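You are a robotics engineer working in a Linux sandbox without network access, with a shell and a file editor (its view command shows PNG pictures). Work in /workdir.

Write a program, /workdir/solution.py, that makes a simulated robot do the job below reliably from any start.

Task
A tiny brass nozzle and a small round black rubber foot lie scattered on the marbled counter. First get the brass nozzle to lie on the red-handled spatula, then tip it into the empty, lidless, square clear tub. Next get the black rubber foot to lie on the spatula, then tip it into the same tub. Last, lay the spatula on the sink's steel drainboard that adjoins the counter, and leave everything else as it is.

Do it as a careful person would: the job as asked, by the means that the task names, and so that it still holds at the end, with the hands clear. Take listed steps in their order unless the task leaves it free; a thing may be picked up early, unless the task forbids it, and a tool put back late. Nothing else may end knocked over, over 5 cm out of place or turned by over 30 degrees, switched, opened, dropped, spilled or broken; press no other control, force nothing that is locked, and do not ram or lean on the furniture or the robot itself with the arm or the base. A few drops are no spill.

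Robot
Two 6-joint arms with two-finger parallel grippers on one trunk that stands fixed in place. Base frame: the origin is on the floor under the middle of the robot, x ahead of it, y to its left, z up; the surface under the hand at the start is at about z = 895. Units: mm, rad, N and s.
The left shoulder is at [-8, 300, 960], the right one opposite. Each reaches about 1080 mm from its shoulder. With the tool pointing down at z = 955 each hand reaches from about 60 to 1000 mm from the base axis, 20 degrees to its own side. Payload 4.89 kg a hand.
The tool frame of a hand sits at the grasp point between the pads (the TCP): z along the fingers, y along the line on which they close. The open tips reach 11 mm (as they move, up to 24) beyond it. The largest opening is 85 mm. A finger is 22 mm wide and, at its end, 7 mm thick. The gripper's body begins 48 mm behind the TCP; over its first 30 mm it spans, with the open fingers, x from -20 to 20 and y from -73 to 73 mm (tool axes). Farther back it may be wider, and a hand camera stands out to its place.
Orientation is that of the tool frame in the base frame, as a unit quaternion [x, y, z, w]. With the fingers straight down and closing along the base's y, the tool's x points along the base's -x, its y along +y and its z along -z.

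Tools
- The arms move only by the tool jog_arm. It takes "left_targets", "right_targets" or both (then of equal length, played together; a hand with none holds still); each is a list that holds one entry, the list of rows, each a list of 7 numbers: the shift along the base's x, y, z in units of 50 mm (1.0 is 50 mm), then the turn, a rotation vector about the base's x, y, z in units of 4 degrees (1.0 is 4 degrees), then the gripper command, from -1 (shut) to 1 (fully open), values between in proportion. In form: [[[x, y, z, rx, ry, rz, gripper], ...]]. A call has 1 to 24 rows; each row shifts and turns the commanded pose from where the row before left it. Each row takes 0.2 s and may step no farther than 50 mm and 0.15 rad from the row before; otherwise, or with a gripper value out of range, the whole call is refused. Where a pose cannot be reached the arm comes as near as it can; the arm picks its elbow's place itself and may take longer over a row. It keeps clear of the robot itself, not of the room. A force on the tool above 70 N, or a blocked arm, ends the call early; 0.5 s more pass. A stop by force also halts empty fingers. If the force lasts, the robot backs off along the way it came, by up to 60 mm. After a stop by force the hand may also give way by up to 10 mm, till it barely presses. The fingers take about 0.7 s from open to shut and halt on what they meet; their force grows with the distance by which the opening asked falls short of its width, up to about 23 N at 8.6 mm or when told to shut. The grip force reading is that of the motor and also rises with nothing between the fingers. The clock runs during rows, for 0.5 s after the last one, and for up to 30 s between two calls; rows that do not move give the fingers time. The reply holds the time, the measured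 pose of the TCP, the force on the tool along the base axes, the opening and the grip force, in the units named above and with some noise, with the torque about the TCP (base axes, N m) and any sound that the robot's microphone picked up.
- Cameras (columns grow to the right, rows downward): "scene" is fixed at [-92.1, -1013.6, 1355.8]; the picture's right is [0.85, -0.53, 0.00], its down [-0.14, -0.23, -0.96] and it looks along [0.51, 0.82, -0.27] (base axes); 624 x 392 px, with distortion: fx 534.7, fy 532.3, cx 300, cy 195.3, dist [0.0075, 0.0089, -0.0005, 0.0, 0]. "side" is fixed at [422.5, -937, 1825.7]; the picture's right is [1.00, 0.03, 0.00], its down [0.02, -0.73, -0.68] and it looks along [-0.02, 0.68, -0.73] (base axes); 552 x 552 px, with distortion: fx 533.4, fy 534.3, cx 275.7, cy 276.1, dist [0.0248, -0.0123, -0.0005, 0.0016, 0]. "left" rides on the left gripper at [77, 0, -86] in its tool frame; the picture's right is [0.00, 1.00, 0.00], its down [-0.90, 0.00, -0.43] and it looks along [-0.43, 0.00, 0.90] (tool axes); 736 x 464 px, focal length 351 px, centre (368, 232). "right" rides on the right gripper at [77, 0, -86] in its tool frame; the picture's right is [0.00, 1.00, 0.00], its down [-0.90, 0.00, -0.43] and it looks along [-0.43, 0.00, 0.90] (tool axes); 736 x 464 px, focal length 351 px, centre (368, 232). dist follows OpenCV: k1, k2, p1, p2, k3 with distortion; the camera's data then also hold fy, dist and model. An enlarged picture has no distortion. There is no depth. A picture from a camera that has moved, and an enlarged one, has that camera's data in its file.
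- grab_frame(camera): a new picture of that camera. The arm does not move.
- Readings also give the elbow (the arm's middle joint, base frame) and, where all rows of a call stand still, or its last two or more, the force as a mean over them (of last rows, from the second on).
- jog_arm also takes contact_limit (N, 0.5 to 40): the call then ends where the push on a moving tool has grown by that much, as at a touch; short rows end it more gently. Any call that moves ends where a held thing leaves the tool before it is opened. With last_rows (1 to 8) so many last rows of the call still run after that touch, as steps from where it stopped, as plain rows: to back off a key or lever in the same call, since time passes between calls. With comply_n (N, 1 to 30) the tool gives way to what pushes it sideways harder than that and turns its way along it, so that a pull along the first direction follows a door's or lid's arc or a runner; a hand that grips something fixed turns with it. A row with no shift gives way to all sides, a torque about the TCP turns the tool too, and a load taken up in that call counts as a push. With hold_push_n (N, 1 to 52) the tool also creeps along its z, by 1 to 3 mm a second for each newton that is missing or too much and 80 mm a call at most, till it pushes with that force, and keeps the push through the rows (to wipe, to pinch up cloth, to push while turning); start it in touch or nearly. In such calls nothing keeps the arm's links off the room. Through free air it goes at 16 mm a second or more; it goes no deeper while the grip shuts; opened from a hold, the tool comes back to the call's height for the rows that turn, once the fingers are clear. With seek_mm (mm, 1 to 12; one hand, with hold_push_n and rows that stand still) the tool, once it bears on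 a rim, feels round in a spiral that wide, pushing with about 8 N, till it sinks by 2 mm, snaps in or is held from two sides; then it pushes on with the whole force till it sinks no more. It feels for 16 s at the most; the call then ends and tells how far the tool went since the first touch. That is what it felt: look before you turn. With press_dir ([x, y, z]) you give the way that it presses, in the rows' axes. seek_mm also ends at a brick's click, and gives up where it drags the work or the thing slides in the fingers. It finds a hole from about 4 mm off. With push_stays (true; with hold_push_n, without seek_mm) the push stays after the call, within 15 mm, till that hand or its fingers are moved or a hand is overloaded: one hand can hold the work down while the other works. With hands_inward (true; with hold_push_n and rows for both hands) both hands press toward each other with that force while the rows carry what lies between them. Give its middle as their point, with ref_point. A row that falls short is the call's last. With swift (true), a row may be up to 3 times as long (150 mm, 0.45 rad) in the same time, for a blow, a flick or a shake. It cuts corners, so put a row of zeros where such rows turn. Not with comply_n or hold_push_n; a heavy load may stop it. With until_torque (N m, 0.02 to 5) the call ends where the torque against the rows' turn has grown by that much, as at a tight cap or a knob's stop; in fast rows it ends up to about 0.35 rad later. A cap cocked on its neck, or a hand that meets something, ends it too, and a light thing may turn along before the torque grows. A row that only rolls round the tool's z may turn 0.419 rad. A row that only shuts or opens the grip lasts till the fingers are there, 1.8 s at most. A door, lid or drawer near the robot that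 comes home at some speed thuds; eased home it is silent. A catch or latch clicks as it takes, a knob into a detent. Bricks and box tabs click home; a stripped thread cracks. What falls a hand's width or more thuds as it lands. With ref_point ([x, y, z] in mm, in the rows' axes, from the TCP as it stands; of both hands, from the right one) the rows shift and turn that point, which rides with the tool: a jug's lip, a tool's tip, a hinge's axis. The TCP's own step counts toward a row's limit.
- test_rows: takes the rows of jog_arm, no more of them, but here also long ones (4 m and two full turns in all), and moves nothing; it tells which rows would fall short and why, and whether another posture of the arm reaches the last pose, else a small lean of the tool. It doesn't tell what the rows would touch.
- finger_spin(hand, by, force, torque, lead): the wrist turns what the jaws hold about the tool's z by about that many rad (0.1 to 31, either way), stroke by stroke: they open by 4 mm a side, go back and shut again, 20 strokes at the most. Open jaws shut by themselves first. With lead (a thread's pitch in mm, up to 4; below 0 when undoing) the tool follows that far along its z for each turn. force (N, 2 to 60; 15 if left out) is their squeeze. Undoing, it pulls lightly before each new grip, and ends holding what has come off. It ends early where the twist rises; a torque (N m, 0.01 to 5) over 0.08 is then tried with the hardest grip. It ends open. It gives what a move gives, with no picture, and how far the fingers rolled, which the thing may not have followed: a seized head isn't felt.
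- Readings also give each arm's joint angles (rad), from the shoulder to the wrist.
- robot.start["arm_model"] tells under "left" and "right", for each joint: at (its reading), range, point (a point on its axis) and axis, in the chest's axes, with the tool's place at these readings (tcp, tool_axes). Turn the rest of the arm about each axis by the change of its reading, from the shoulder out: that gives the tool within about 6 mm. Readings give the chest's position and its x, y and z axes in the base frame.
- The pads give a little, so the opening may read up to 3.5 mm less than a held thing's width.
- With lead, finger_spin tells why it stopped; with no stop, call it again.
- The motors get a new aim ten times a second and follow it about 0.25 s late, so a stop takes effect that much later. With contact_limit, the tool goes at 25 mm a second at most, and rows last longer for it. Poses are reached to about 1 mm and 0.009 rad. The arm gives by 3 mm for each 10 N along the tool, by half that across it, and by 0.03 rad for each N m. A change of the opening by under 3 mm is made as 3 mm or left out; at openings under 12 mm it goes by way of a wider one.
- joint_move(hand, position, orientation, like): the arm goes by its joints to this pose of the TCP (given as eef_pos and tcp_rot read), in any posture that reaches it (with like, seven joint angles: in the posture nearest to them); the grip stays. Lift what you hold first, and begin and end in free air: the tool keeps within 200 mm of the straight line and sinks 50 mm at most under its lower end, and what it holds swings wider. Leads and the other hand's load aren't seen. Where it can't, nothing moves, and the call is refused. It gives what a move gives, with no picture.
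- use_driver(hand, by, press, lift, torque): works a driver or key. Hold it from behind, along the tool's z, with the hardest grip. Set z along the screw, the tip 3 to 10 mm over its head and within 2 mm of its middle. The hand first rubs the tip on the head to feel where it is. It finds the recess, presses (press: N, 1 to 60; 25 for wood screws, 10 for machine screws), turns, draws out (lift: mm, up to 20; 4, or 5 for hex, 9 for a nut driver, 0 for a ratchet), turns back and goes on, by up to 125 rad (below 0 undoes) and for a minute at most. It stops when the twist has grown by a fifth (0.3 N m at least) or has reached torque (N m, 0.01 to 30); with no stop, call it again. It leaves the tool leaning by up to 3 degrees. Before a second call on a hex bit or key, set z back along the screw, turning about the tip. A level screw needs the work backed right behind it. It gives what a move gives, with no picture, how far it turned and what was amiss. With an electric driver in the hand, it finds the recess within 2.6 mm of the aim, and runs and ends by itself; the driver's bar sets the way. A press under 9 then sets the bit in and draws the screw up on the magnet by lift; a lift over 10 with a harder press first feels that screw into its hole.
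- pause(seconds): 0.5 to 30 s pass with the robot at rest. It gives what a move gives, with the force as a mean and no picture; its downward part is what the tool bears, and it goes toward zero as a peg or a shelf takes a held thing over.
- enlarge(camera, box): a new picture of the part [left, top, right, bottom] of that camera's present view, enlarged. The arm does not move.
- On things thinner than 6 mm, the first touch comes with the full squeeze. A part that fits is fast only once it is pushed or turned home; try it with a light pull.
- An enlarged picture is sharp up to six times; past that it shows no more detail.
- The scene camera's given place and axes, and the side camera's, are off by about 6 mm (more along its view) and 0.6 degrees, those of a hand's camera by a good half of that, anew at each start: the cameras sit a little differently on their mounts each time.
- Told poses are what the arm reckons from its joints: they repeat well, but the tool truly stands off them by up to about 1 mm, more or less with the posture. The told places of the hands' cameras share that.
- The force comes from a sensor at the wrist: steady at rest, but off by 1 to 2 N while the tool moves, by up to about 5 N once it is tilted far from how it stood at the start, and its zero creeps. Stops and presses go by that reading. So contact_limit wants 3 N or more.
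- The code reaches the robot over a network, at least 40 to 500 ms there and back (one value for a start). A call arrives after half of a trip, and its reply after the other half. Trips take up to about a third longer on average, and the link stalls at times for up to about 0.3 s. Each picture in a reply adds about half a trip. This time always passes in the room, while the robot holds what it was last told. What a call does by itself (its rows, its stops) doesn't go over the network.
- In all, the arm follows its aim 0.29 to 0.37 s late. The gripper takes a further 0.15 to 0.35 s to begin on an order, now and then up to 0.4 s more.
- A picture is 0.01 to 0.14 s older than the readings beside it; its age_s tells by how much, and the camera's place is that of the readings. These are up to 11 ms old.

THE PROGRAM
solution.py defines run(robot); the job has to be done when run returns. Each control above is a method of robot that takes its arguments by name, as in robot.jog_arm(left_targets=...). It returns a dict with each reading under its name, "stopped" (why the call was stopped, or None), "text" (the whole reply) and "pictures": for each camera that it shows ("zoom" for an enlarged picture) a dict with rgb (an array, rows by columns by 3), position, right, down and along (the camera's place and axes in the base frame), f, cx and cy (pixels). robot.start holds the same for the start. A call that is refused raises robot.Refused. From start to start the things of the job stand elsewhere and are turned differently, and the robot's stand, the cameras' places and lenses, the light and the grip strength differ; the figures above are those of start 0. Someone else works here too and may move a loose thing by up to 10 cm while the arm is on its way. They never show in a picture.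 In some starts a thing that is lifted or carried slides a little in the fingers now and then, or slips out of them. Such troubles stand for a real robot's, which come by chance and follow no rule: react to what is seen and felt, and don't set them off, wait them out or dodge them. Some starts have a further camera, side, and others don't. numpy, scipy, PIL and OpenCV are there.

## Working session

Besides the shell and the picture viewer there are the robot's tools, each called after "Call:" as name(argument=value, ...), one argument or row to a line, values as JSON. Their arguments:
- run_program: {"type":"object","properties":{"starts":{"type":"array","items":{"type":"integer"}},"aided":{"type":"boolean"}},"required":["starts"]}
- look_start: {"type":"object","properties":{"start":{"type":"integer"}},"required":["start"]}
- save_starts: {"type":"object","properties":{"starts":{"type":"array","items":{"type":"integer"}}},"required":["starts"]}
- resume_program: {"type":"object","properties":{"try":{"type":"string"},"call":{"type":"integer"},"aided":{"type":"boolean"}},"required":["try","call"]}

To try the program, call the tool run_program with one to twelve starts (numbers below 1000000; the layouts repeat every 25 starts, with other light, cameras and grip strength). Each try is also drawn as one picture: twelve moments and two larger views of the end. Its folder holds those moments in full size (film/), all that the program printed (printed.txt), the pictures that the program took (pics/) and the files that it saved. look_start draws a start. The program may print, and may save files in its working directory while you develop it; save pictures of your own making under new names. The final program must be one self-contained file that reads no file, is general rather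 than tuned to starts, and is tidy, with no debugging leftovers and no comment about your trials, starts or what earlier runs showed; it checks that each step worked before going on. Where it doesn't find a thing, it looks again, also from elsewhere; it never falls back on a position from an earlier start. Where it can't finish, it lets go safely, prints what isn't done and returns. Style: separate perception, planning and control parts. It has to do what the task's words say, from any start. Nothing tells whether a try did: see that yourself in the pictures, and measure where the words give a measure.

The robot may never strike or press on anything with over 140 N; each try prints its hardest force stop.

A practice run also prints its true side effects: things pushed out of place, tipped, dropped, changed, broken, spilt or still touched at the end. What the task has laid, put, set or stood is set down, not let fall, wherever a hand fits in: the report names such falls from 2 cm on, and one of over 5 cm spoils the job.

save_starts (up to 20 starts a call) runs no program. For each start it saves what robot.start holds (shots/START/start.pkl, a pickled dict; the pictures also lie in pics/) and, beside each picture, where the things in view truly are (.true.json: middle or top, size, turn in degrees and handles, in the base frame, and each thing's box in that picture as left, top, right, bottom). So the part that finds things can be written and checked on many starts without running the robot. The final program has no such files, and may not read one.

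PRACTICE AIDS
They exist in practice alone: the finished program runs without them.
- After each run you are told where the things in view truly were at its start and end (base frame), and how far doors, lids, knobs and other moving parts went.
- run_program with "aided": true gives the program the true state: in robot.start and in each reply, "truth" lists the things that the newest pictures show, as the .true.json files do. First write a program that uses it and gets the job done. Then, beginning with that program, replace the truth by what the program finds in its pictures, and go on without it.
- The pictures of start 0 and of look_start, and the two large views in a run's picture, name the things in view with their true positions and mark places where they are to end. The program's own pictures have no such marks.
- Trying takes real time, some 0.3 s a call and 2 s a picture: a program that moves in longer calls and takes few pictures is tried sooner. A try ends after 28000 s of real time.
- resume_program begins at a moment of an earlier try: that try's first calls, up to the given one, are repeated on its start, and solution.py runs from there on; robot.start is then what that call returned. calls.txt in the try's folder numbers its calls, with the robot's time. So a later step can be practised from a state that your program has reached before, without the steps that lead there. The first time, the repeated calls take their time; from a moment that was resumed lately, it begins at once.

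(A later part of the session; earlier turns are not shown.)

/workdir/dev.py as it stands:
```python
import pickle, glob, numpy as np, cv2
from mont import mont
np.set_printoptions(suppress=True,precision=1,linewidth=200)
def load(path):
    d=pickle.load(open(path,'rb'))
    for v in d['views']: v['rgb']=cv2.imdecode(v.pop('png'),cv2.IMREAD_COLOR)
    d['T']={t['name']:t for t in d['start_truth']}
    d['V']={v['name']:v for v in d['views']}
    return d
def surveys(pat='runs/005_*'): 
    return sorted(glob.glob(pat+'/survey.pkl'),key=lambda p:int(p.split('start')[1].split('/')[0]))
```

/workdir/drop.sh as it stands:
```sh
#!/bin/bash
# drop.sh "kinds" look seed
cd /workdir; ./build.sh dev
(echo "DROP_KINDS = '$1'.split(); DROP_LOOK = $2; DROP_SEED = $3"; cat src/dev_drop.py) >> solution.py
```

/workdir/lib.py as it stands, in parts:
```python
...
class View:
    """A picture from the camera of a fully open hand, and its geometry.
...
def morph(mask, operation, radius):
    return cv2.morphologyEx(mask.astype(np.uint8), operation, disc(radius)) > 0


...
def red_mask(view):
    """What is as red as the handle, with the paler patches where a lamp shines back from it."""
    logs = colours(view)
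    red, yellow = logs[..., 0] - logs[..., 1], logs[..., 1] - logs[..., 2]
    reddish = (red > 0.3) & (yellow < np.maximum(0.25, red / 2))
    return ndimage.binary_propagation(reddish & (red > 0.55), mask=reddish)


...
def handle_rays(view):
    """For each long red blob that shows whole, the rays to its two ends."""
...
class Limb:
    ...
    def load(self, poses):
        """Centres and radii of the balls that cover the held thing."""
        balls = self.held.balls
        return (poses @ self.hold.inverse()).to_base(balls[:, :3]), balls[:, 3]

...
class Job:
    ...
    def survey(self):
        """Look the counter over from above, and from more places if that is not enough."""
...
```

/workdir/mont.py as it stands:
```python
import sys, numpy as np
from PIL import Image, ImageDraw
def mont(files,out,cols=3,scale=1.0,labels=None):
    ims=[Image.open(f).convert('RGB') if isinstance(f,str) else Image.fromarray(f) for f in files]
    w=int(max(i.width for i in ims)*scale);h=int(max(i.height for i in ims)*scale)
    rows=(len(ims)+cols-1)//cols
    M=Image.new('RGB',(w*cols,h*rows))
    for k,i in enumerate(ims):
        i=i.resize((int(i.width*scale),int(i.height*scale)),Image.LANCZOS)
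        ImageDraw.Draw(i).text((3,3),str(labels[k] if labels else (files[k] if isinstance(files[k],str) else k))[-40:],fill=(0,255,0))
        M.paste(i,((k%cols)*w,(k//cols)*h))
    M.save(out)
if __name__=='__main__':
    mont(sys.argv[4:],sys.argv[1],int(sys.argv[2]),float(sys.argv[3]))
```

```bash
cd /workdir; cat seq.sh; ./seq.sh 020_start{12,10,19,1,4,7,17,21} | cut -c1-900; cat tmp/plan_all.txt | cut -c1-220
```

```text
#!/bin/bash
for r in "$@"; do echo "== $r"; grep -v "watch_tub\|grab" runs/$r/log.txt | sed 's/ F\[[^]]*\] M\[[^]]*\]//; s/stopped in row \([0-9]*\) (right hand): \(.\{22\}\)[^|]*/STOP/; s/[ST]\[[^]]*\]//g' | cut -c1-130 | grep "^stand\|^tip\|^pick [br]\|[NF]\[\|SETB" | sed 's/.*| //; s/SOUND.*/SOUND/' | uniq | tr '\n' ';' | tr -s ' '; echo; done
== 020_start12
start N[ 388 -169 906 6 0] F[706 -69 902 99 0];pick brass nozzle;N[ 396 -173 942 -7 81] ;N[ 396 -173 905 -3 83] ;N[ 396 -173 908 -3 83] ;N[ 401 -178 903 104 103] ;stand_up brass nozzle [ 409. -186. 900.1] -42.0;N[ 400 -179 903 121 103] ;N[ 509 -331 948 77 164] ;N[ 521 -310 949 71 178] ;N[ 520 -309 914 71 178] ;N[ 521 -309 914 70 180] ;tip brass nozzle;N[ 685 -336 1065 96 175] ;N[ 684 -337 1075 96 180] ;N[ 718 -310 907 -158 103] ;pick rubber foot;F[710 -69 902 98 0] ;F[712 -70 902 97 0] ;F[535 35 935 -3 69] ;F[661 -89 937 -50 94] ;F[662 -89 909 -50 94] ;F[662 -89 911 -50 94] ;F[ 647 -100 902 -67 180] ;pick rubber foot; pick SETBACK the rubber foot is not where it was;pick rubber foot;F[ 647 -101 902 -67 180] ;F[ 488 -341 945 -97 180] ; F[ 488 -341 910 -97 180] ;tip rubber foot; F[ 681 -337 1063 -172 176] ; F[ 682 -340 1071 -172 180] ;F[ 682 -339 1071 -172 180] ;F[ 682 -340 1071 -172 180] 
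== 020_start10
start N[ 503 -234 906 -103 0] F[ 705 -190 902 34 0];pick brass nozzle;N[ 503 -234 906 -103 1] ;N[ 428 -186 953 -96 81] ;N[ 428 -186 913 -96 82] ;N[ 429 -186 911 -36 100] ;N[ 428 -187 913 -36 100] ;N[ 430 -185 911 -10 103] ;stand_up brass nozzle [ 440.7 -180.9 909.9] 18.0;N[ 430 -184 911 -10 103] ;N[ 430 -184 911 -15 103] ;N[ 418 -187 951 6 179] ;N[ 420 -187 914 6 179] ;N[ 420 -187 914 6 180] ;tip brass nozzle;N[ 712 -365 1078 7 180] ;N[ 664 -304 907 -24 103] SOUND;pick rubber foot;F[ 484 -376 948 19 0] ;F[ 484 -376 910 19 1] ;F[ 484 -376 910 19 0] ;tip rubber foot; F[ 705 -369 1073 -40 0] ; F[ 705 -369 1072 -40 0] ; F[ 731 -295 911 -43 111] SOUND;
== 020_start19
start N[ 346 -223 906 117 0] F[ 660 69 902 -147 0];pick brass nozzle;N[ 346 -222 906 117 0] ;N[ 354 -207 943 44 81] ;N[ 354 -207 905 42 82] ;N[ 354 -207 908 42 82] ;N[ 355 -214 903 -5 103] ;stand_up brass nozzle [ 362. -223.7 901.2] -60.0;N[ 356 -214 903 -22 104] ;N[455 -59 951 -80 180] ;N[456 -59 914 -80 179] ;N[456 -59 914 -80 180] ;tip brass nozzle;N[ 567 -280 1077 -110 180] ;N[ 567 -280 1077 -110 180] ;N[ 607 -316 907 -153 103] SOUND;pick rubber foot;F[ 629 -77 947 -162 0] ;F[ 628 -77 910 -162 1] ;F[ 628 -77 910 -162 0] ;tip rubber foot; F[ 566 -278 1073 138 0] ;F[ 566 -278 1073 138 0] ;N[ 618 -301 907 58 103] F[ 546 -299 910 159 120] ;
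== 020_start1
start N[ 450 -222 906 102 0] F[ 618 -214 902 29 0];pick brass nozzle;N[ 451 -222 906 102 1] ;N[338 50 940 16 48] ;N[ 460 -216 940 -66 81] ;N[ 460 -215 905 -56 85] ;N[ 460 -215 908 -56 85] ;N[ 457 -221 903 26 103] ;stand_up brass nozzle [ 451.8 -232.6 900.6] -120.0;N[ 458 -222 903 7 103] ;N[ 399 -354 945 -56 153] ;N[ 380 -396 949 -77 179] ;N[ 379 -396 914 -78 179] ;N[ 379 -396 914 -77 180] ;tip brass nozzle;N[ 380 -396 914 -77 180] ;N[ 583 -434 1076 -116 180] ;N[ 583 -434 1077 -116 180] ;N[ 628 -427 907 -33 103] SOUND;pick rubber foot;F[ 626 -215 902 28 0] ; pick SETBACK something slipped out of the fingers;pick rubber foot;F[ 629 -217 902 27 0] ;F[ 630 -218 902 27 1] ;F[ 391 -327 941 -3 1] ;F[ 390 -326 910 -3 1] ;F[ 390 -326 910 -3 0] ;tip rubber foot; F[ 391 -326 910 -2 0] ; F[ 586 -435 1073 -32 0] ; F[ 594 -373 906 -3 180] ;
== 020_start4
start N[ 517 -128 906 123 0] F[304 -85 902 -51 0];pick brass nozzle;N[ 516 -128 906 123 1] ;N[ 642 -153 948 99 75] ;N[ 655 -158 950 89 81] ;N[ 655 -157 913 98 83] ;N[ 655 -158 911 -153 100] ;N[ 655 -158 913 -153 100] ;N[ 654 -159 911 -155 103] ;stand_up brass nozzle [ 647.8 -169.5 909.5] -120.0;pick brass nozzle;N[ 651 -160 911 -151 104] ;N[ 649 -158 911 178 103] ;N[ 653 -157 911 -178 103] ;N[ 502 -168 938 -178 102] ;N[ 502 -168 903 -178 103] ;N[ 501 -168 903 -179 103] ;stand_up brass nozzle [ 498.7 -179.8 901.5] -102.0;N[ 502 -168 903 180 103] ;N[ 597 -207 906 88 0] ; put SETBACK something slipped out of the fingers; stand_up SETBACK something slipped out of the fingers;pick brass nozzle;N[ 663 -145 950 88 0] ;N[ 663 -146 914 88 0] ;tip brass nozzle;N[ 664 -407 1077 71 0] ;N[ 714 -408 907 106 103] SOUND;pick rubber foot;F[304 -88 902 -51 0] ;F[305 -88 902 -51 1] ;F[307 -96 939 13 93] ;F
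== 020_start7
start N[399 40 906 154 0] F[647 -33 902 112 0];pick brass nozzle;N[399 41 906 154 1] ;N[ 356 -274 1016 150 55] ;N[ 411 -375 951 126 82] ;N[ 411 -375 913 126 82] ;N[ 411 -375 915 126 82] ;N[ 418 -373 911 85 103] ;stand_up brass nozzle [ 429.9 -369.3 909.4] 18.0;pick brass nozzle;N[ 418 -373 911 87 103] ;N[ 418 -372 911 89 103] ;N[ 419 -373 911 93 102] ;N[ 668 -398 939 92 102] ;N[ 668 -398 903 93 102] ;N[ 668 -398 903 92 103] ;stand_up brass nozzle [ 680.2 -393. 901.4] 24.0;N[ 668 -398 903 89 103] ;N[ 402 -379 952 70 179] ;N[ 401 -380 914 70 179] ;N[ 400 -380 914 70 180] ;tip brass nozzle;N[ 495 -84 1076 85 180] ;N[ 519 -100 910 -147 0] SOUND;pick rubber foot;F[649 -34 902 109 0] ;F[649 -36 902 113 1] ;F[665 -46 936 -28 94] ;F[663 -46 909 -23 94] ;F[663 -46 911 -22 94] ;F[668 -64 902 -67 180] ;pick rubber foot;F[ 519 -298 945 -82 180] ;F[ 520 -297 910 -82 180] ;tip rubber foot; F[ 498 -80 
== 020_start17
start N[277 13 906 -87 0] F[ 396 -126 902 101 0];pick brass nozzle;N[277 14 906 -87 1] ;N[292 6 937 177 38] ;N[308 -10 942 50 77] ;N[310 -14 945 31 81] ;N[311 -12 906 31 81] ;N[311 -12 908 31 81] ;N[312 -20 903 28 103] ;stand_up brass nozzle [318.6 -28. 901.6] -54.0;N[313 -19 903 27 103] ;N[ 344 -284 952 -31 179] ;N[ 344 -284 914 -31 179] ;N[ 344 -284 914 -31 180] ;tip brass nozzle;N[ 344 -283 914 -31 180] ;N[ 707 -363 1078 -122 180] ;N[ 706 -363 1077 -122 180] ;N[ 749 -350 907 -165 103] SOUND;pick rubber foot;F[ 393 -124 902 103 0] ;F[ 392 -122 902 105 2] ;F[ 393 -119 935 24 69] ;F[ 393 -122 938 -93 93] ;F[ 393 -122 909 -92 92] ;F[ 393 -122 911 -92 92] ;F[ 411 -122 902 -135 180] ;pick rubber foot;F[ 411 -121 902 -135 178] ;F[ 489 -376 947 -165 178] ;F[ 489 -376 910 -165 178] ;F[ 489 -375 910 -165 180] ;tip rubber foot;F[ 490 -375 910 -165 180] ; F[ 708 -365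 1073 136 180] ; F[ 707 -364 1
== 020_start21
start N[ 407 -90 906 -136 0] F[597 66 902 -29 0];pick brass nozzle;N[591 -91 944 177 68] ;N[ 630 -108 914 -90 180] ; put SETBACK something slipped out of the fingers;pick brass nozzle;N[ 631 -108 914 -90 180] ;N[ 631 -109 914 -90 179] ;N[648 -82 948 -90 179] ;N[647 -82 914 -90 179] ;N[647 -82 914 -90 180] ;tip brass nozzle;N[647 -82 914 -89 180] ;N[ 469 -451 1076 -180 180] ;N[ 470 -451 1076 -180 180] ;N[ 469 -451 1076 -180 180] ;N[ 481 -438 910 163 0] SOUND;pick rubber foot;F[599 66 902 -30 1] ;F[593 64 902 -39 0] ; put SETBACK something slipped out of the fingers;pick rubber foot;F[596 64 902 -40 1] ;F[ 511 -289 946 -100 1] ;F[ 512 -289 910 -100 1] ;F[ 512 -289 910 -100 0] ;tip rubber foot; F[ 473 -459 1074 -160 0] ; F[ 473 -458 1074 -160 0] ;N[ 479 -436 910 150 0] F[ 457 -454 906 130 0] ;
0 tip h-60 end[ 27. -47.] z[149. 129. 108.  85.] L[ 569. -110. 1153.] tip h-60 end[ 27. -47.] z[149. 129. 108.  85.] L[ 569. -110. 1153.] board[540. 315.]20 4.9
1 tip h60 end[27. 47.] z[149. 129. 111.  85.] L[ 465. -180. 1155.] tip h60 end[27. 47.] z[149. 129. 111.  85.] L[ 465. -180. 1155.] board[540. 267.]160 4.8
2 tip h-90 end[ -0. -54.] z[149. 132. 120.  85.] L[ 369. -180. 1153.] lean(rubber f [-6. -6.]) tip h-75 end[ 14. -53.] z[149. 132. 120.  85.] L[ 369. -180. 1203.] board[542. 302.]0 4.1
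3 stage[ 586. -240.]-60 tip h-75 end[ 14. -53.] z[149. 129. 111.  85.] L[ 569. -180. 1203.] tip h-75 end[ 14. -53.] z[149. 129. 111.  85.] L[ 569. -180. 1203.] board[540. 315.]20 5.5
4 tip h-90 end[ -0. -54.] z[149. 129. 114.  85.] L[ 369. -180. 1153.] tip h-90 end[ -0. -54.] z[149. 129. 114.  85.] L[ 369. -180. 1153.] board[542. 302.]0 5.0
5 tip h-60 end[ 27. -47.] z[149. 132. 120.  85.] L[ 569.  240. 1153.] tip h-60 end[ 27. -47.] z[149. 132. 120.  85.] L[ 569.  240. 1153.] board[509. 351.]40 4.0
6 tip h-45 end[ 14. -53.] z[149. 137. 127.  99.] L[ 569.  170. 1153.] tip h-45 end[ 14. -53.] z[149. 137. 127.  99.] L[ 569.  170. 1153.] board[542. 302.]0 5.5
7 stage[ 506. -320.]-150 tip h-135 end[-38. -38.] z[149. 132. 114.  85.] L[ 369.   30. 1153.] tip h-135 end[-38. -38.] z[149. 132. 114.  85.] L[ 369.   30. 1153.] board[542. 302.]0 5.1
8 stage[ 586. -280.]90 tip h-60 end[ 27. -47.] z[149. 132. 114.  85.] L[ 569. -110. 1153.] tip h-60 end[ 27. -47.] z[149. 132. 114.  85.] L[ 569. -110. 1153.] board[540. 315.]20 4.9
9 tip h-45 end[ 38. -38.] z[149. 132. 120.  85.] L[ 569. -110. 1203.] tip h-60 end[ 27. -47.] z[149. 132. 120.  85.] L[ 569.  380. 1153.] board[542. 302.]0 5.0
10 tip h60 end[ 0. 54.] z[146. 140. 133. 111.] L[ 465.  -40. 1205.] lean(rubber f [-5.  7.]) tip h60 end[ 0. 54.] z[146. 140. 133. 111.] L[ 465.  -40. 1205.] board[540. 267.]160 6.5
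11 stage[ 386. -248.]120 tip h15 end[14. 53.] z[149. 144. 142. 134.] L[ 565.  -40. 1205.] lean(rubber f [-9. -1.]) tip h15 end[14. 53.] z[149. 144. 142. 134.] L[ 565.  -40. 1205.] board[542. 254.]-0 14.5
12 tip h45 end[14. 53.] z[149. 137. 127.  96.] L[ 569.  -40. 1203.] lean(rubber f [-8.  3.]) tip h45 end[14. 53.] z[149. 137. 127.  96.] L[ 569.  -40. 1203.] board[439. 388.]80 25.8
13 lean(spatula [11.  3.]) stage[ 346. -240.]-30 tip h15 end[38. 38.] z[146. 137. 130. 108.] L[ 569.  170. 1203.] lean(rubber f [-9.  1.]) tip h60 end[27. 47.] z[149. 132. 120.  85.] L[ 469.  -40. 1203.] board[439. 388.]
14 tip h-90 end[ -0. -54.] z[149. 132. 120.  85.] L[ 369. -180. 1153.] tip h-90 end[ -0. -54.] z[149. 132. 120.  85.] L[ 369. -180. 1153.] board[542. 302.]0 5.5
15 tip h-45 end[ 38. -38.] z[149. 129. 105.  85.] L[ 569. -180. 1153.] tip h-45 end[ 38. -38.] z[149. 129. 105.  85.] L[ 569. -180. 1153.] board[509. 351.]40 4.7
16 stage[386.   0.]-120 tip h-90 end[ -0. -54.] z[149. 129. 114.  85.] L[ 369.  310. 1153.] lean(rubber f [-6.  6.]) tip h-105 end[-14. -53.] z[149. 129. 108.  85.] L[ 369.  -40. 1153.] board[542. 302.]-0 5.3
17 tip h60 end[ 0. 54.] z[146. 137. 130. 105.] L[ 565.  -40. 1205.] tip h60 end[ 0. 54.] z[146. 137. 130. 105.] L[ 565.  -40. 1205.] board[540. 267.]160 4.7
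18 tip h45 end[-14.  53.] z[149. 138. 127. 116.] L[ 567.  240. 1203.] tip h30 end[ 0. 54.] z[149. 138. 130. 122.] L[ 667.  240. 1203.] board[516. 353.]20 4.3
19 stage[346.   0.]-30 tip h-60 end[ 27. -47.] z[149. 132. 114.  85.] L[ 569.  240. 1153.] tip h-60 end[ 27. -47.] z[149. 132. 114.  85.] L[ 569.  240. 1153.] board[540. 315.]20 4.3
20 stage[626. -48.]180 tip h-60 end[ -0. -54.] z[146. 137. 130. 108.] L[ 365. -180. 1155.] tip h-45 end[ 14. -53.] z[149. 137. 127. 102.] L[ 565.  380. 1155.] board[542. 254.]0 5.4
21 tip h-60 end[ 27. -47.] z[149. 129. 117.  85.] L[ 569.   30. 1153.] tip h-60 end[ 27. -47.] z[149. 129. 117.  85.] L[ 569.   30. 1153.] board[509. 351.]40 4.7
22 stage[ 546. -120.]60 tip h-45 end[ 14. -53.] z[149. 134. 124.  93.] L[ 569.  380. 1153.] lean(rubber f [-4. 18.]) tip h-45 end[ 14. -53.] z[149. 134. 124.  93.] L[ 569.  380. 1153.] board[542. 302.]0 6.8
23 tip h-45 end[ 38. -38.] z[149. 132. 120.  85.] L[ 569. -110. 1153.] lean(rubber f [-8. -2.]) tip h-45 end[ 38. -38.] z[149. 132. 120.  85.] L[ 569. -110. 1153.] board[509. 351.]40 5.4
24 lean(spatula [-10. -22.]) stage[426. -40.]-90 tip h-75 end[ 14. -53.] z[149. 129. 108.  85.] L[ 469.  100. 1203.] tip h-60 end[ 27. -47.] z[149. 129. 117.  85.] L[ 569.  380. 1153.] board[542. 302.]0 4.8
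```

```bash
cd /workdir && cat src/dev_drop.py; cp -r src tmp/src_after_foot; ./drop.sh "approach mid rim" False 0
```

```text
# ---- development only: let go of the spatula at a chosen moment ----
_logged_run = run
def run(robot):
    import os
    rng = np.random.default_rng(int(abs(sum(robot.start['right_eef_pos'])) * 10) + DROP_SEED)
    kind = DROP_KINDS[int(rng.integers(len(DROP_KINDS)))]
    print('DROP', kind)
    state = {'done': False, 'job': None, 'phase': ''}
    init, play = Job.__init__, Hand._play
    def new_init(self, robot): init(self, robot); state['job'] = self
    Job.__init__ = new_init
    def phase(cls, name):
        f = getattr(cls, name)
        def g(self, *a, **k):
            state['phase'] = name
            return f(self, *a, **k)
        setattr(cls, name, g)
    phase(Hand, 'sweep'); phase(Planner, 'tipping'); phase(Planner, 'drainboard_spot'); phase(Planner, 'free_spot')
    if kind == 'rim': Job.advance = lambda self, part: True
    def dropping(self, poses, **limits):
        limb = self.limb
        if not state['done'] and limb.held is SPATULA:
            w = state['job'].world; n = len(poses.place); k = None
            com = (poses @ limb.hold.inverse()).to_base([[60., 0, 0]])[:, 0]
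            if kind == 'approach' and state['phase'] == 'tipping': k = max(n - int(rng.integers(0, 5)), 1)
            if kind == 'mid' and state['phase'] == 'sweep': k = int(rng.integers(3, n))
            if kind == 'rim' and state['phase'] == 'drainboard_spot':
                k = int(np.abs(com[:, 1] - w.counter.left - rng.uniform(-10, 100)).argmin()) + 1
            if k:
                state['done'] = True
                play(self, poses[:k], **limits)
                self.asked_opening = 40.0; play(self, limb.pose[None])
                play(self, limb.pose.backed(np.array([[30.0], [60.0]])))
                self.asked_opening = 0.0
                try: play(self, limb.pose[None])
                finally:
                    if DROP_LOOK:
                        job = state['job']; job.recover(); here = limb.pose.place
                        for pose in sorted(RIGHT_POSTS + MORE_POSTS, key=lambda p: level_distance(p.place, here))[:7]:
                            if job.planner.clearance(limb, pose) >= 0:
                                self.go(limb.pose.raised(max(1200 - limb.pose.place[2], 0))); job.travel(self, pose); job.look()
                        raise KeyError('looked')
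        return play(self, poses, **limits)
    Hand._play = dropping
    _logged_run(robot)
```

Call:
run_program(
  starts=[5,11,12,18,19,2,8,16,22,24],
  aided=true,
)

```text
start 5: the program ran to its end; ended at 422 s after 208 calls; force stops 0; side effects: none; picture: runs/021_start5/film.png
truly, at the start (base frame, mm): spray jet middle [433.0, -145.0, 906.0], turned 55.0 degrees; rubber spatula middle [319.0, -139.0, 899.0], turned 86.0 degrees; small clear tub middle [586.0, -431.0, 957.0], turned -163.0 degrees; rubber foot middle [466.0, 44.0, 902.0], turned 86.0 degrees; clean side drainboard top [530.0, 442.0, 872.0], turned -180.0 degrees; capped wall faucet cold handle middle [794.0, -337.0, 1305.0], turned to 0.0 degrees (shut 0.0, open 90.0); capped wall faucet hot handle middle [794.0, -103.0, 1305.0], turned to 0.0 degrees (shut 0.0, open 90.0)
truly, at the end (base frame, mm): spray jet middle [596.0, -397.0, 907.0], turned 36.0 degrees; rubber spatula middle [538.0, 304.0, 876.0], turned 0.0 degrees; small clear tub middle [588.0, -438.0, 957.0], turned -161.0 degrees; rubber foot middle [621.0, -384.0, 909.0], turned -71.0 degrees; clean side drainboard top [530.0, 442.0, 872.0], turned -180.0 degrees
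truly, parts that move: capped wall faucet cold handle turns from 0 (shut) to 90 (open) degrees: 0 at the start, 0 to 0 on the way, 0 at the end; capped wall faucet hot handle turns from 0 (shut) to 90 (open) degrees: 0 at the start, 0 to 0 on the way, 0 at the end
DROP mid
Looking again: something slipped out of the fingers.
Both parts are in the tub and the spatula lies on the drainboard.

start 11: the program ran to its end; ended at 125 s after 60 calls; force stops 0; side effects: none; picture: runs/021_start11/film.png
truly, at the start (base frame, mm): spray jet middle [393.0, -8.0, 906.0], turned 157.0 degrees; rubber spatula middle [343.0, -257.0, 899.0], turned -177.0 degrees; small clear tub middle [741.0, -325.0, 957.0], turned 112.0 degrees; rubber foot middle [705.0, -21.0, 902.0], turned 7.0 degrees; clean side drainboard top [530.0, 392.0, 872.0], turned 180.0 degrees
truly, at the end (base frame, mm): spray jet middle [393.0, -8.0, 906.0], turned 157.0 degrees; rubber spatula middle [531.0, 267.0, 876.0], turned 160.0 degrees; small clear tub middle [741.0, -325.0, 957.0], turned 112.0 degrees; rubber foot middle [705.0, -21.0, 902.0], turned 7.0 degrees; clean side drainboard top [530.0, 392.0, 872.0], turned 180.0 degrees
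truly, parts that move: capped wall faucet cold handle turns from 0 (shut) to 90 (open) degrees: 0 at the start, 0 to 0 on the way, 0 at the end; capped wall faucet hot handle turns from 0 (shut) to 90 (open) degrees: 0 at the start, 0 to 0 on the way, 0 at the end
DROP rim
Looking again: something slipped out of the fingers.
Both parts are in the tub and the spatula lies on the drainboard.

start 12: the program ran to its end; ended at 414 s after 191 calls; force stops 0; side effects: none; picture: runs/021_start12/film.png
truly, at the start (base frame, mm): spray jet middle [388.0, -169.0, 906.0], turned 6.0 degrees; rubber spatula middle [440.0, -339.0, 899.0], turned 19.0 degrees; small clear tub middle [695.0, -300.0, 957.0], turned -148.0 degrees; rubber foot middle [706.0, -69.0, 902.0], turned 99.0 degrees; clean side drainboard top [530.0, 442.0, 872.0], turned 180.0 degrees; capped wall faucet cold handle middle [794.0, -337.0, 1305.0], turned to 0.0 degrees (shut 0.0, open 90.0); capped wall faucet hot handle middle [794.0, -104.0, 1305.0], turned to 0.0 degrees (shut 0.0, open 90.0)
truly, at the end (base frame, mm): spray jet middle [641.0, -308.0, 907.0], turned 127.0 degrees; rubber spatula middle [534.0, 296.0, 876.0], turned 0.0 degrees; small clear tub middle [695.0, -300.0, 957.0], turned -148.0 degrees; rubber foot middle [699.0, -249.0, 909.0], turned -22.0 degrees; clean side drainboard top [530.0, 442.0, 872.0], turned 180.0 degrees
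truly, parts that move: capped wall faucet cold handle turns from 0 (shut) to 90 (open) degrees: 0 at the start, 0 to 0 on the way, 0 at the end; capped wall faucet hot handle turns from 0 (shut) to 90 (open) degrees: 0 at the start, 0 to 0 on the way, 0 at the end
DROP approach
Looking again: something slipped out of the fingers.
Both parts are in the tub and the spatula lies on the drainboard.

start 18: the program ran to its end; ended at 425 s after 221 calls; force stops 0; side effects: none; picture: runs/021_start18/film.png
truly, at the start (base frame, mm): spray jet middle [458.0, -200.0, 906.0], turned 67.0 degrees; rubber spatula middle [548.0, -316.0, 899.0], turned 28.0 degrees; small clear tub middle [734.0, -63.0, 957.0], turned 94.0 degrees; rubber foot middle [415.0, -54.0, 902.0], turned -1.0 degrees; clean side drainboard top [530.0, 492.0, 872.0], turned 180.0 degrees
truly, at the end (base frame, mm): spray jet middle [767.0, -78.0, 910.0], turned -71.0 degrees; rubber spatula middle [509.0, 319.0, 876.0], turned 0.0 degrees; small clear tub middle [734.0, -63.0, 957.0], turned 94.0 degrees; rubber foot middle [737.0, -15.0, 906.0], turned 82.0 degrees; clean side drainboard top [530.0, 492.0, 872.0], turned 180.0 degrees
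truly, parts that move: capped wall faucet hot handle turns from 0 (shut) to 90 (open) degrees: 0 at the start, 0 to 0 on the way, 0 at the end; capped wall faucet cold handle turns from 0 (shut) to 90 (open) degrees: 0 at the start, 0 to 0 on the way, 0 at the end
DROP approach
Looking again: something slipped out of the fingers.
Looking again: the spatula is not where it was.
Both parts are in the tub and the spatula lies on the drainboard.

start 19: the program ran to its end; ended at 131 s after 74 calls; force stops 0; side effects: none; picture: runs/021_start19/film.png
truly, at the start (base frame, mm): spray jet middle [346.0, -223.0, 906.0], turned 117.0 degrees; rubber spatula middle [315.0, 8.0, 899.0], turned -117.0 degrees; small clear tub middle [578.0, -303.0, 957.0], turned -63.0 degrees; rubber foot middle [660.0, 69.0, 902.0], turned -147.0 degrees; clean side drainboard top [530.0, 442.0, 872.0], turned -180.0 degrees; capped wall faucet hot handle middle [794.0, -103.0, 1305.0], turned to 0.0 degrees (shut 0.0, open 90.0)
truly, at the end (base frame, mm): spray jet middle [346.0, -223.0, 906.0], turned 117.0 degrees; rubber spatula middle [539.0, 302.0, 876.0], turned 1.0 degrees; small clear tub middle [578.0, -303.0, 957.0], turned -63.0 degrees; rubber foot middle [660.0, 69.0, 902.0], turned -147.0 degrees; clean side drainboard top [530.0, 442.0, 872.0], turned -180.0 degrees
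truly, parts that move: capped wall faucet hot handle turns from 0 (shut) to 90 (open) degrees: 0 at the start, 0 to 0 on the way, 0 at the end; capped wall faucet cold handle turns from 0 (shut) to 90 (open) degrees: 0 at the start, 0 to 0 on the way, 0 at the end
DROP rim
Looking again: something slipped out of the fingers.
Both parts are in the tub and the spatula lies on the drainboard.

start 2: the program ran to its end; ended at 345 s after 182 calls; force stops 0; side effects: none; picture: runs/021_start2/film.png
truly, at the start (base frame, mm): spray jet middle [374.0, -95.0, 906.0], turned 80.0 degrees; rubber spatula middle [555.0, -141.0, 899.0], turned -136.0 degrees; small clear tub middle [618.0, -397.0, 957.0], turned 21.0 degrees; rubber foot middle [708.0, -139.0, 902.0], turned -131.0 degrees; clean side drainboard top [530.0, 442.0, 872.0], turned 180.0 degrees; capped wall faucet cold handle middle [794.0, -337.0, 1305.0], turned to 0.0 degrees (shut 0.0, open 90.0); capped wall faucet hot handle middle [794.0, -104.0, 1305.0], turned to 0.0 degrees (shut 0.0, open 90.0)
truly, at the end (base frame, mm): spray jet middle [580.0, -391.0, 907.0], turned 110.0 degrees; rubber spatula middle [545.0, 302.0, 876.0], turned 0.0 degrees; small clear tub middle [618.0, -396.0, 957.0], turned 21.0 degrees; rubber foot middle [616.0, -414.0, 906.0], turned -154.0 degrees; clean side drainboard top [530.0, 442.0, 872.0], turned 180.0 degrees
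truly, parts that move: capped wall faucet cold handle turns from 0 (shut) to 90 (open) degrees: 0 at the start, 0 to 0 on the way, 0 at the end; capped wall faucet hot handle turns from 0 (shut) to 90 (open) degrees: 0 at the start, 0 to 0 on the way, 0 at the end
DROP mid
Looking again: something slipped out of the fingers.
Looking again: something slipped out of the fingers.
Both parts are in the tub and the spatula lies on the drainboard.

start 8: the program ran to its end; ended at 338 s after 176 calls; force stops 0; side effects: none; picture: runs/021_start8/film.png
truly, at the start (base frame, mm): spray jet middle [539.0, -1.0, 906.0], turned -168.0 degrees; rubber spatula middle [553.0, -283.0, 899.0], turned 177.0 degrees; small clear tub middle [493.0, -502.0, 957.0], turned 133.0 degrees; rubber foot middle [451.0, -184.0, 902.0], turned -59.0 degrees; clean side drainboard top [530.0, 442.0, 872.0], turned -180.0 degrees; capped wall faucet cold handle middle [794.0, -337.0, 1305.0], turned to 0.0 degrees (shut 0.0, open 90.0); capped wall faucet hot handle middle [794.0, -103.0, 1305.0], turned to 0.0 degrees (shut 0.0, open 90.0)
truly, at the end (base frame, mm): spray jet middle [494.0, -562.0, 907.0], turned 54.0 degrees; rubber spatula middle [541.0, 293.0, 876.0], turned 0.0 degrees; small clear tub middle [493.0, -501.0, 957.0], turned 133.0 degrees; rubber foot middle [490.0, -525.0, 906.0], turned -147.0 degrees; clean side drainboard top [530.0, 442.0, 872.0], turned -180.0 degrees
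truly, parts that move: capped wall faucet cold handle turns from 0 (shut) to 90 (open) degrees: 0 at the start, 0 to 0 on the way, 0 at the end; capped wall faucet hot handle turns from 0 (shut) to 90 (open) degrees: 0 at the start, 0 to 0 on the way, 0 at the end
DROP approach
Looking again: something slipped out of the fingers.
Both parts are in the tub and the spatula lies on the drainboard.

start 16: the program ran to its end; ended at 447 s after 218 calls; force stops 0; side effects: none; picture: runs/021_start16/film.png
truly, at the start (base frame, mm): spray jet middle [495.0, -33.0, 906.0], turned 122.0 degrees; rubber spatula middle [532.0, 80.0, 899.0], turned -10.0 degrees; small clear tub middle [470.0, -280.0, 957.0], turned -75.0 degrees; rubber foot middle [700.0, -15.0, 902.0], turned -166.0 degrees; clean side drainboard top [530.0, 442.0, 872.0], turned -180.0 degrees; capped wall faucet hot handle middle [794.0, -103.0, 1305.0], turned to 0.0 degrees (shut 0.0, open 90.0)
truly, at the end (base frame, mm): spray jet middle [496.0, -236.0, 907.0], turned -59.0 degrees; rubber spatula middle [535.0, 302.0, 876.0], turned 0.0 degrees; small clear tub middle [470.0, -281.0, 957.0], turned -75.0 degrees; rubber foot middle [422.0, -246.0, 906.0], turned 53.0 degrees; clean side drainboard top [530.0, 442.0, 872.0], turned -180.0 degrees
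truly, parts that move: capped wall faucet hot handle turns from 0 (shut) to 90 (open) degrees: 0 at the start, 0 to 0 on the way, 0 at the end; capped wall faucet cold handle turns from 0 (shut) to 90 (open) degrees: 0 at the start, 0 to 0 on the way, 0 at the end
DROP approach
Looking again: the brass nozzle is not where it was.
Looking again: something slipped out of the fingers.
Both parts are in the tub and the spatula lies on the drainboard.

start 22: the program ran to its end; ended at 322 s after 174 calls; force stops 0; side effects: none; picture: runs/021_start22/film.png
truly, at the start (base frame, mm): spray jet middle [411.0, -118.0, 906.0], turned -95.0 degrees; rubber spatula middle [643.0, -26.0, 899.0], turned 68.0 degrees; small clear tub middle [706.0, -328.0, 957.0], turned 91.0 degrees; rubber foot middle [655.0, -205.0, 902.0], turned -18.0 degrees; clean side drainboard top [530.0, 442.0, 872.0], turned 180.0 degrees; capped wall faucet hot handle middle [794.0, -104.0, 1305.0], turned to 0.0 degrees (shut 0.0, open 90.0); capped wall faucet cold handle middle [794.0, -337.0, 1305.0], turned to 0.0 degrees (shut 0.0, open 90.0)
truly, at the end (base frame, mm): spray jet middle [808.0, 80.0, 906.0], turned 22.0 degrees; rubber spatula middle [548.0, -42.0, 899.0], turned 0.0 degrees; small clear tub middle [706.0, -328.0, 957.0], turned 91.0 degrees; rubber foot middle [655.0, -205.0, 902.0], turned -18.0 degrees; clean side drainboard top [530.0, 442.0, 872.0], turned 180.0 degrees; capped wall faucet hot handle middle [794.0, -104.0, 1305.0], turned to 0.0 degrees (shut 0.0, open 90.0)
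truly, parts that move: capped wall faucet hot handle turns from 0 (shut) to 90 (open) degrees: 0 at the start, 0 to 0 on the way, 0 at the end; capped wall faucet cold handle turns from 0 (shut) to 90 (open) degrees: 0 at the start, 0 to 0 on the way, 0 at the end
DROP approach
Looking again: the spatula is not where it was.
Looking again: something slipped out of the fingers.
Looking again: there is no room to take the brass nozzle.
Looking again: there is no room to take the brass nozzle.
Looking again: there is no room to take the brass nozzle.
Looking again: there is no room to take the brass nozzle.
Looking again: there is no room to take the brass nozzle.
Looking again: there is no room to take the brass nozzle.
Looking again: there is no room to take the brass nozzle.
Not done (there is no room to take the brass nozzle): tip the brass nozzle into the tub; tip the rubber foot into the tub; lay the spatula on the drainboard.

start 24: the program ran to its end; ended at 1298 s after 736 calls; force stops 0; side effects: none; picture: runs/021_start24/film.png
truly, at the start (base frame, mm): spray jet middle [270.0, -147.0, 906.0], turned -65.0 degrees; rubber spatula middle [753.0, -199.0, 899.0], turned -115.0 degrees; small clear tub middle [567.0, -346.0, 957.0], turned 76.0 degrees; rubber foot middle [554.0, -105.0, 902.0], turned -141.0 degrees; clean side drainboard top [530.0, 442.0, 872.0], turned -180.0 degrees; capped wall faucet cold handle middle [794.0, -337.0, 1305.0], turned to 0.0 degrees (shut 0.0, open 90.0); capped wall faucet hot handle middle [794.0, -103.0, 1305.0], turned to 0.0 degrees (shut 0.0, open 90.0)
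truly, at the end (base frame, mm): spray jet middle [594.0, -388.0, 907.0], turned -169.0 degrees; rubber spatula middle [538.0, -304.0, 991.0], turned -80.0 degrees; small clear tub middle [567.0, -347.0, 957.0], turned 77.0 degrees; rubber foot middle [554.0, -105.0, 902.0], turned -141.0 degrees; clean side drainboard top [530.0, 442.0, 872.0], turned -180.0 degrees; capped wall faucet cold handle middle [794.0, -337.0, 1305.0], turned to 0.0 degrees (shut 0.0, open 90.0); capped wall faucet hot handle middle [794.0, -103.0, 1305.0], turned to 0.0 degrees (shut 0.0, open 90.0)
truly, parts that move: capped wall faucet cold handle turns from 0 (shut) to 90 (open) degrees: 0 at the start, 0 to 0 on the way, 0 at the end; capped wall faucet hot handle turns from 0 (shut) to 90 (open) degrees: 0 at the start, 0 to 0 on the way, 0 at the end
DROP mid
Looking again: something slipped out of the fingers.
Looking again: the spatula can't be made out.
Looking again: the spatula can't be made out.
Looking again: the spatula can't be made out.
Looking again: the spatula can't be made out.
Looking again: the spatula can't be made out.
Looking again: the spatula can't be made out.
Not done (the spatula can't be made out): tip the brass nozzle into the tub; tip the rubber foot into the tub; lay the spatula on the drainboard.
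```

```bash
cd /workdir && grep -n "sweep\|SETBACK\|search\|sight\|seek\|S\[" runs/021_start24/log.txt | sed 's/ F\[[^]]*\] M\[[^]]*\]//' | cut -c1-170 | sed -n 18,75p
```

```text
67:seek spatula
71: sight spatula -> [425.1 -43.9 893.1] -89.9 
76: sight brass nozzle -> [ 270.  -148.2  893.1] 0.0 
89:seek brass nozzle
93: sight brass nozzle -> [ 426.5 -167.   901.1] 0.0 
96:seek spatula
100: sight spatula -> [425.1 -43.9 893.1] -89.9 
106: sight spatula -> [425.1 -45.1 893.1] -89.9 
111:  #68 133.5 jog_ r1 [425.5 -35.4 920.2] [-90   0   0] w18.1  | S[425 -81 900 -90   0] 
112:  #69 138.7 jog_ r21 [ 525.6 -192.  1080.3] [-75   0   0] w18.1  | N[ 559 -319 1074  -65    0] S[ 537 -236 1060  -75    0] 
116:  #71 143.1 jog_ l15 [ 470.6  100.  1203.6] [-78  -7  33] w85.3  | S[ 537 -236 1059  -75    0] 
119:  #73 146.6 jog_ r8 [ 529.6 -201.5 1079.3] [-75   4 -15] w18.1  | N[ 563 -323 1039  -64   15] S[ 539 -238 1047  -75   15] 
120:  #74 148.2 jog_ r1 [ 529.6 -201.5 1079.3] [-75   4 -15] w40.0  | N[ 584 -385  907  178  103] S[ 538 -303  991  -80   44] 
123: tip SETBACK something slipped out of the fingers
129:seek spatula
130:search spatula 
137: search spatula -> None 
141: search spatula -> None 
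145: search spatula -> None 
149: search spatula -> None 
153: search spatula -> None 
157: search spatula -> None 
161: search spatula -> None 
165: search spatula -> None 
169: search spatula -> [ 539.9 -248.3  893.1] -85.8 
173: sight spatula -> None 
174:search spatula 
178: search spatula -> None 
182: search spatula -> None 
186: search spatula -> None 
190: search spatula -> None 
194: search spatula -> None 
198: search spatula -> None 
202: search spatula -> None 
206: search spatula -> None 
210: search spatula -> [ 522.7 -265.9  893.1] -79.4 
214: sight spatula -> None 
215:search spatula 
219: search spatula -> None 
223: search spatula -> None 
227: search spatula -> None 
231: search spatula -> None 
235: search spatula -> None 
239: search spatula -> None 
243: search spatula -> None 
247: search spatula -> None 
251: search spatula -> [ 522.2 -265.8  893.1] -79.0 
255: sight spatula -> None 
256:search spatula 
260: search spatula -> None 
264: search spatula -> None 
268: search spatula -> None 
272: search spatula -> None 
276: search spatula -> None 
280: search spatula -> None 
284: search spatula -> None 
288: search spatula -> None 
292: search spatula -> [ 522.8 -265.9  893.1] -79.5 
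```

```bash
cd /workdir && grep -v "watch_tub" runs/021_start22/log.txt | sed 's/ F\[[^]]*\] M\[[^]]*\]//' | cut -c1-190 | grep -n -A45 "^tip brass" | head -90
```

```text
117:tip brass nozzle
118-pick spatula
119-  #77 132.0 jog_ r5 [ 543.9 -134.3  948.7] [59  0  0] w85.3  |  
120-  #78 132.0 grab r0 [ 543.9 -134.3  948.7] [59  0  0] w85.3 F M  |  
121- sight spatula -> [ 548.9 -123.4  893.4] 59.6 
122-  #79 136.3 jog_ r20 [ 543.7 -131.8  918. ] [60  0  0] w34.3 stopped in row 18 (right hand): the force on the tool changed by as much as was asked; the commanded pose now lies on the row's l
123- touch -> 1.6070841433113399 
124-  #80 137.3 jog_ r1 [ 543.5 -131.5  924.1] [60  0  0] w34.3  |  
125-  #81 138.3 jog_ r1 [ 544.4 -132.4  919.8] [59  0  0] w34.3  |  
126-  #82 139.6 jog_ r1 [ 544.4 -132.3  919.3] [59  0  0] w17.9  | S[567 -93 900  60   0] 
127-  #83 144.8 jog_ r21 [ 610.  -161.3 1079.9] [-29   0   0] w17.9  | N[ 729 -222 1074  177    0] S[ 650 -184 1060  -29    0] 
128-  #84 146.1 jog_ r1 [ 610.1 -161.3 1079.8] [-29   0   0] w40.0  | N[808  79 906  26   1] S[ 638 -168  899  -18  180] SOUND ['heard: thud, thud']
129-  #85 147.3 jog_ r2 [ 609.8 -161.3 1139.8] [-29   0   0] w40.0  | N[808  80 906  22   0] 
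130-  #86 148.8 jog_ r1 [ 609.8 -161.3 1139.9] [-29   0   0] w0.0  |  
131- tip SETBACK something slipped out of the fingers
132-recover
133-  #87 150.4 jog_ r1 [ 609.8 -161.3 1139.9] [-29   0   0] w40.0  |  
134-  #88 151.4 jog_ r1 [ 609.7 -161.  1171.2] [-29   0   0] w40.0  |  
135-  #89 153.0 jog_ r1 [ 609.5 -161.  1171.4] [-29   0   0] w84.8  |  
136-seek spatula
137-search spatula 
138-  #90 155.9 jog_ r11 [ 549.6 -210.5 1200.6] [-90   0 -25] w84.8  |  
139-  #91 155.9 grab r0 [ 549.6 -210.5 1200.6] [-90   0 -25] w84.8 F M  |  
140-  #92 158.5 jog_ r8 [ 560.6  -60.5 1154.2] [-50   6  -8] w84.8  |  
141-  #93 158.5 grab r0 [ 560.6  -60.5 1154.2] [-50   6  -8] w84.8 F M  |  
142- search spatula -> [ 599.7 -155.7  893.4] -17.7 
143-  #94 160.8 jog_ r6 [ 590.  -152.4 1067. ] [-18   0   0] w84.8  |  
144-  #95 160.8 grab r0 [ 590.  -152.4 1067. ] [-18   0   0] w84.8 F M  |  
145- sight spatula -> [ 600.6 -155.7  893.4] -17.7 
146-seek brass nozzle
147-search brass nozzle 
148-  #96 164.4 jog_ r13 [ 549.3 -209.7 1199.9] [-90   0 -25] w84.8  |  
149-  #97 164.4 grab r0 [ 549.3 -209.7 1199.9] [-90   0 -25] w84.8 F M  |  
150-  #98 166.9 jog_ r8 [ 559.9  -60.4 1154.5] [-50   7  -8] w84.8  |  
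151-  #99 166.9 grab r0 [ 559.9  -60.4 1154.5] [-50   7  -8] w84.8 F M  |  
152- search brass nozzle -> [809.5  79.1 893.4] 0.0 
153-  #100 173.0 jog_ r24 [ 653.6   40.7 1073.8] [117 -17  -2] w84.8  |  
154-  #101 175.6 jog_ r9 [ 688.7   78.5 1042.7] [180 -26   0] w84.8  |  
155-  #102 175.6 grab r0 [ 688.7   78.5 1042.7] [180 -26   0] w84.8 F M  |  
156- sight brass nozzle -> [808.2  78.8 893.4] 0.0 
157-  #103 175.6 grab r0 [ 688.7   78.5 1042.7] [180 -26   0] w84.8 F M  |  
158-seek spatula
159-  #104 181.7 jog_ r24 [ 604.1 -120.9 1062.2] [11 -4  0] w84.8  |  
160-  #105 183.3 jog_ r4 [ 591.2 -154.4 1064.8] [-18   0   0] w84.8  |  
161-  #106 183.3 grab r0 [ 591.2 -154.4 1064.8] [-18   0   0] w84.8 F M  |  
162- sight spatula -> [ 600.7 -156.   893.4] -17.7 
```

```bash
cd /workdir && cat > t_v24.py <<'E'
from dev import *
from lib import *
d=load('runs/021_start24/survey.pkl'); vs=[v for v in d['views'] if v['hand']=='right' and 76<v['name']<125][:12]
ims=[];lab=[]
for v in vs:
    V=View(v,'right',v['tcp'][1],v['mount']); im=v['rgb'].copy(); r=red_mask(V); im[r&~morph(r,cv2.MORPH_ERODE,1)]=(0,255,0); im[V.clear==0]//=2
    ims.append(cv2.resize(im,None,fx=.65,fy=.65)); lab.append(f"{v['name']} n={len(list(handle_rays(V)))}")
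mont(ims,'tmp/a.png',3,labels=lab)
E
python3 t_v24.py
```

```text
(no output)
```

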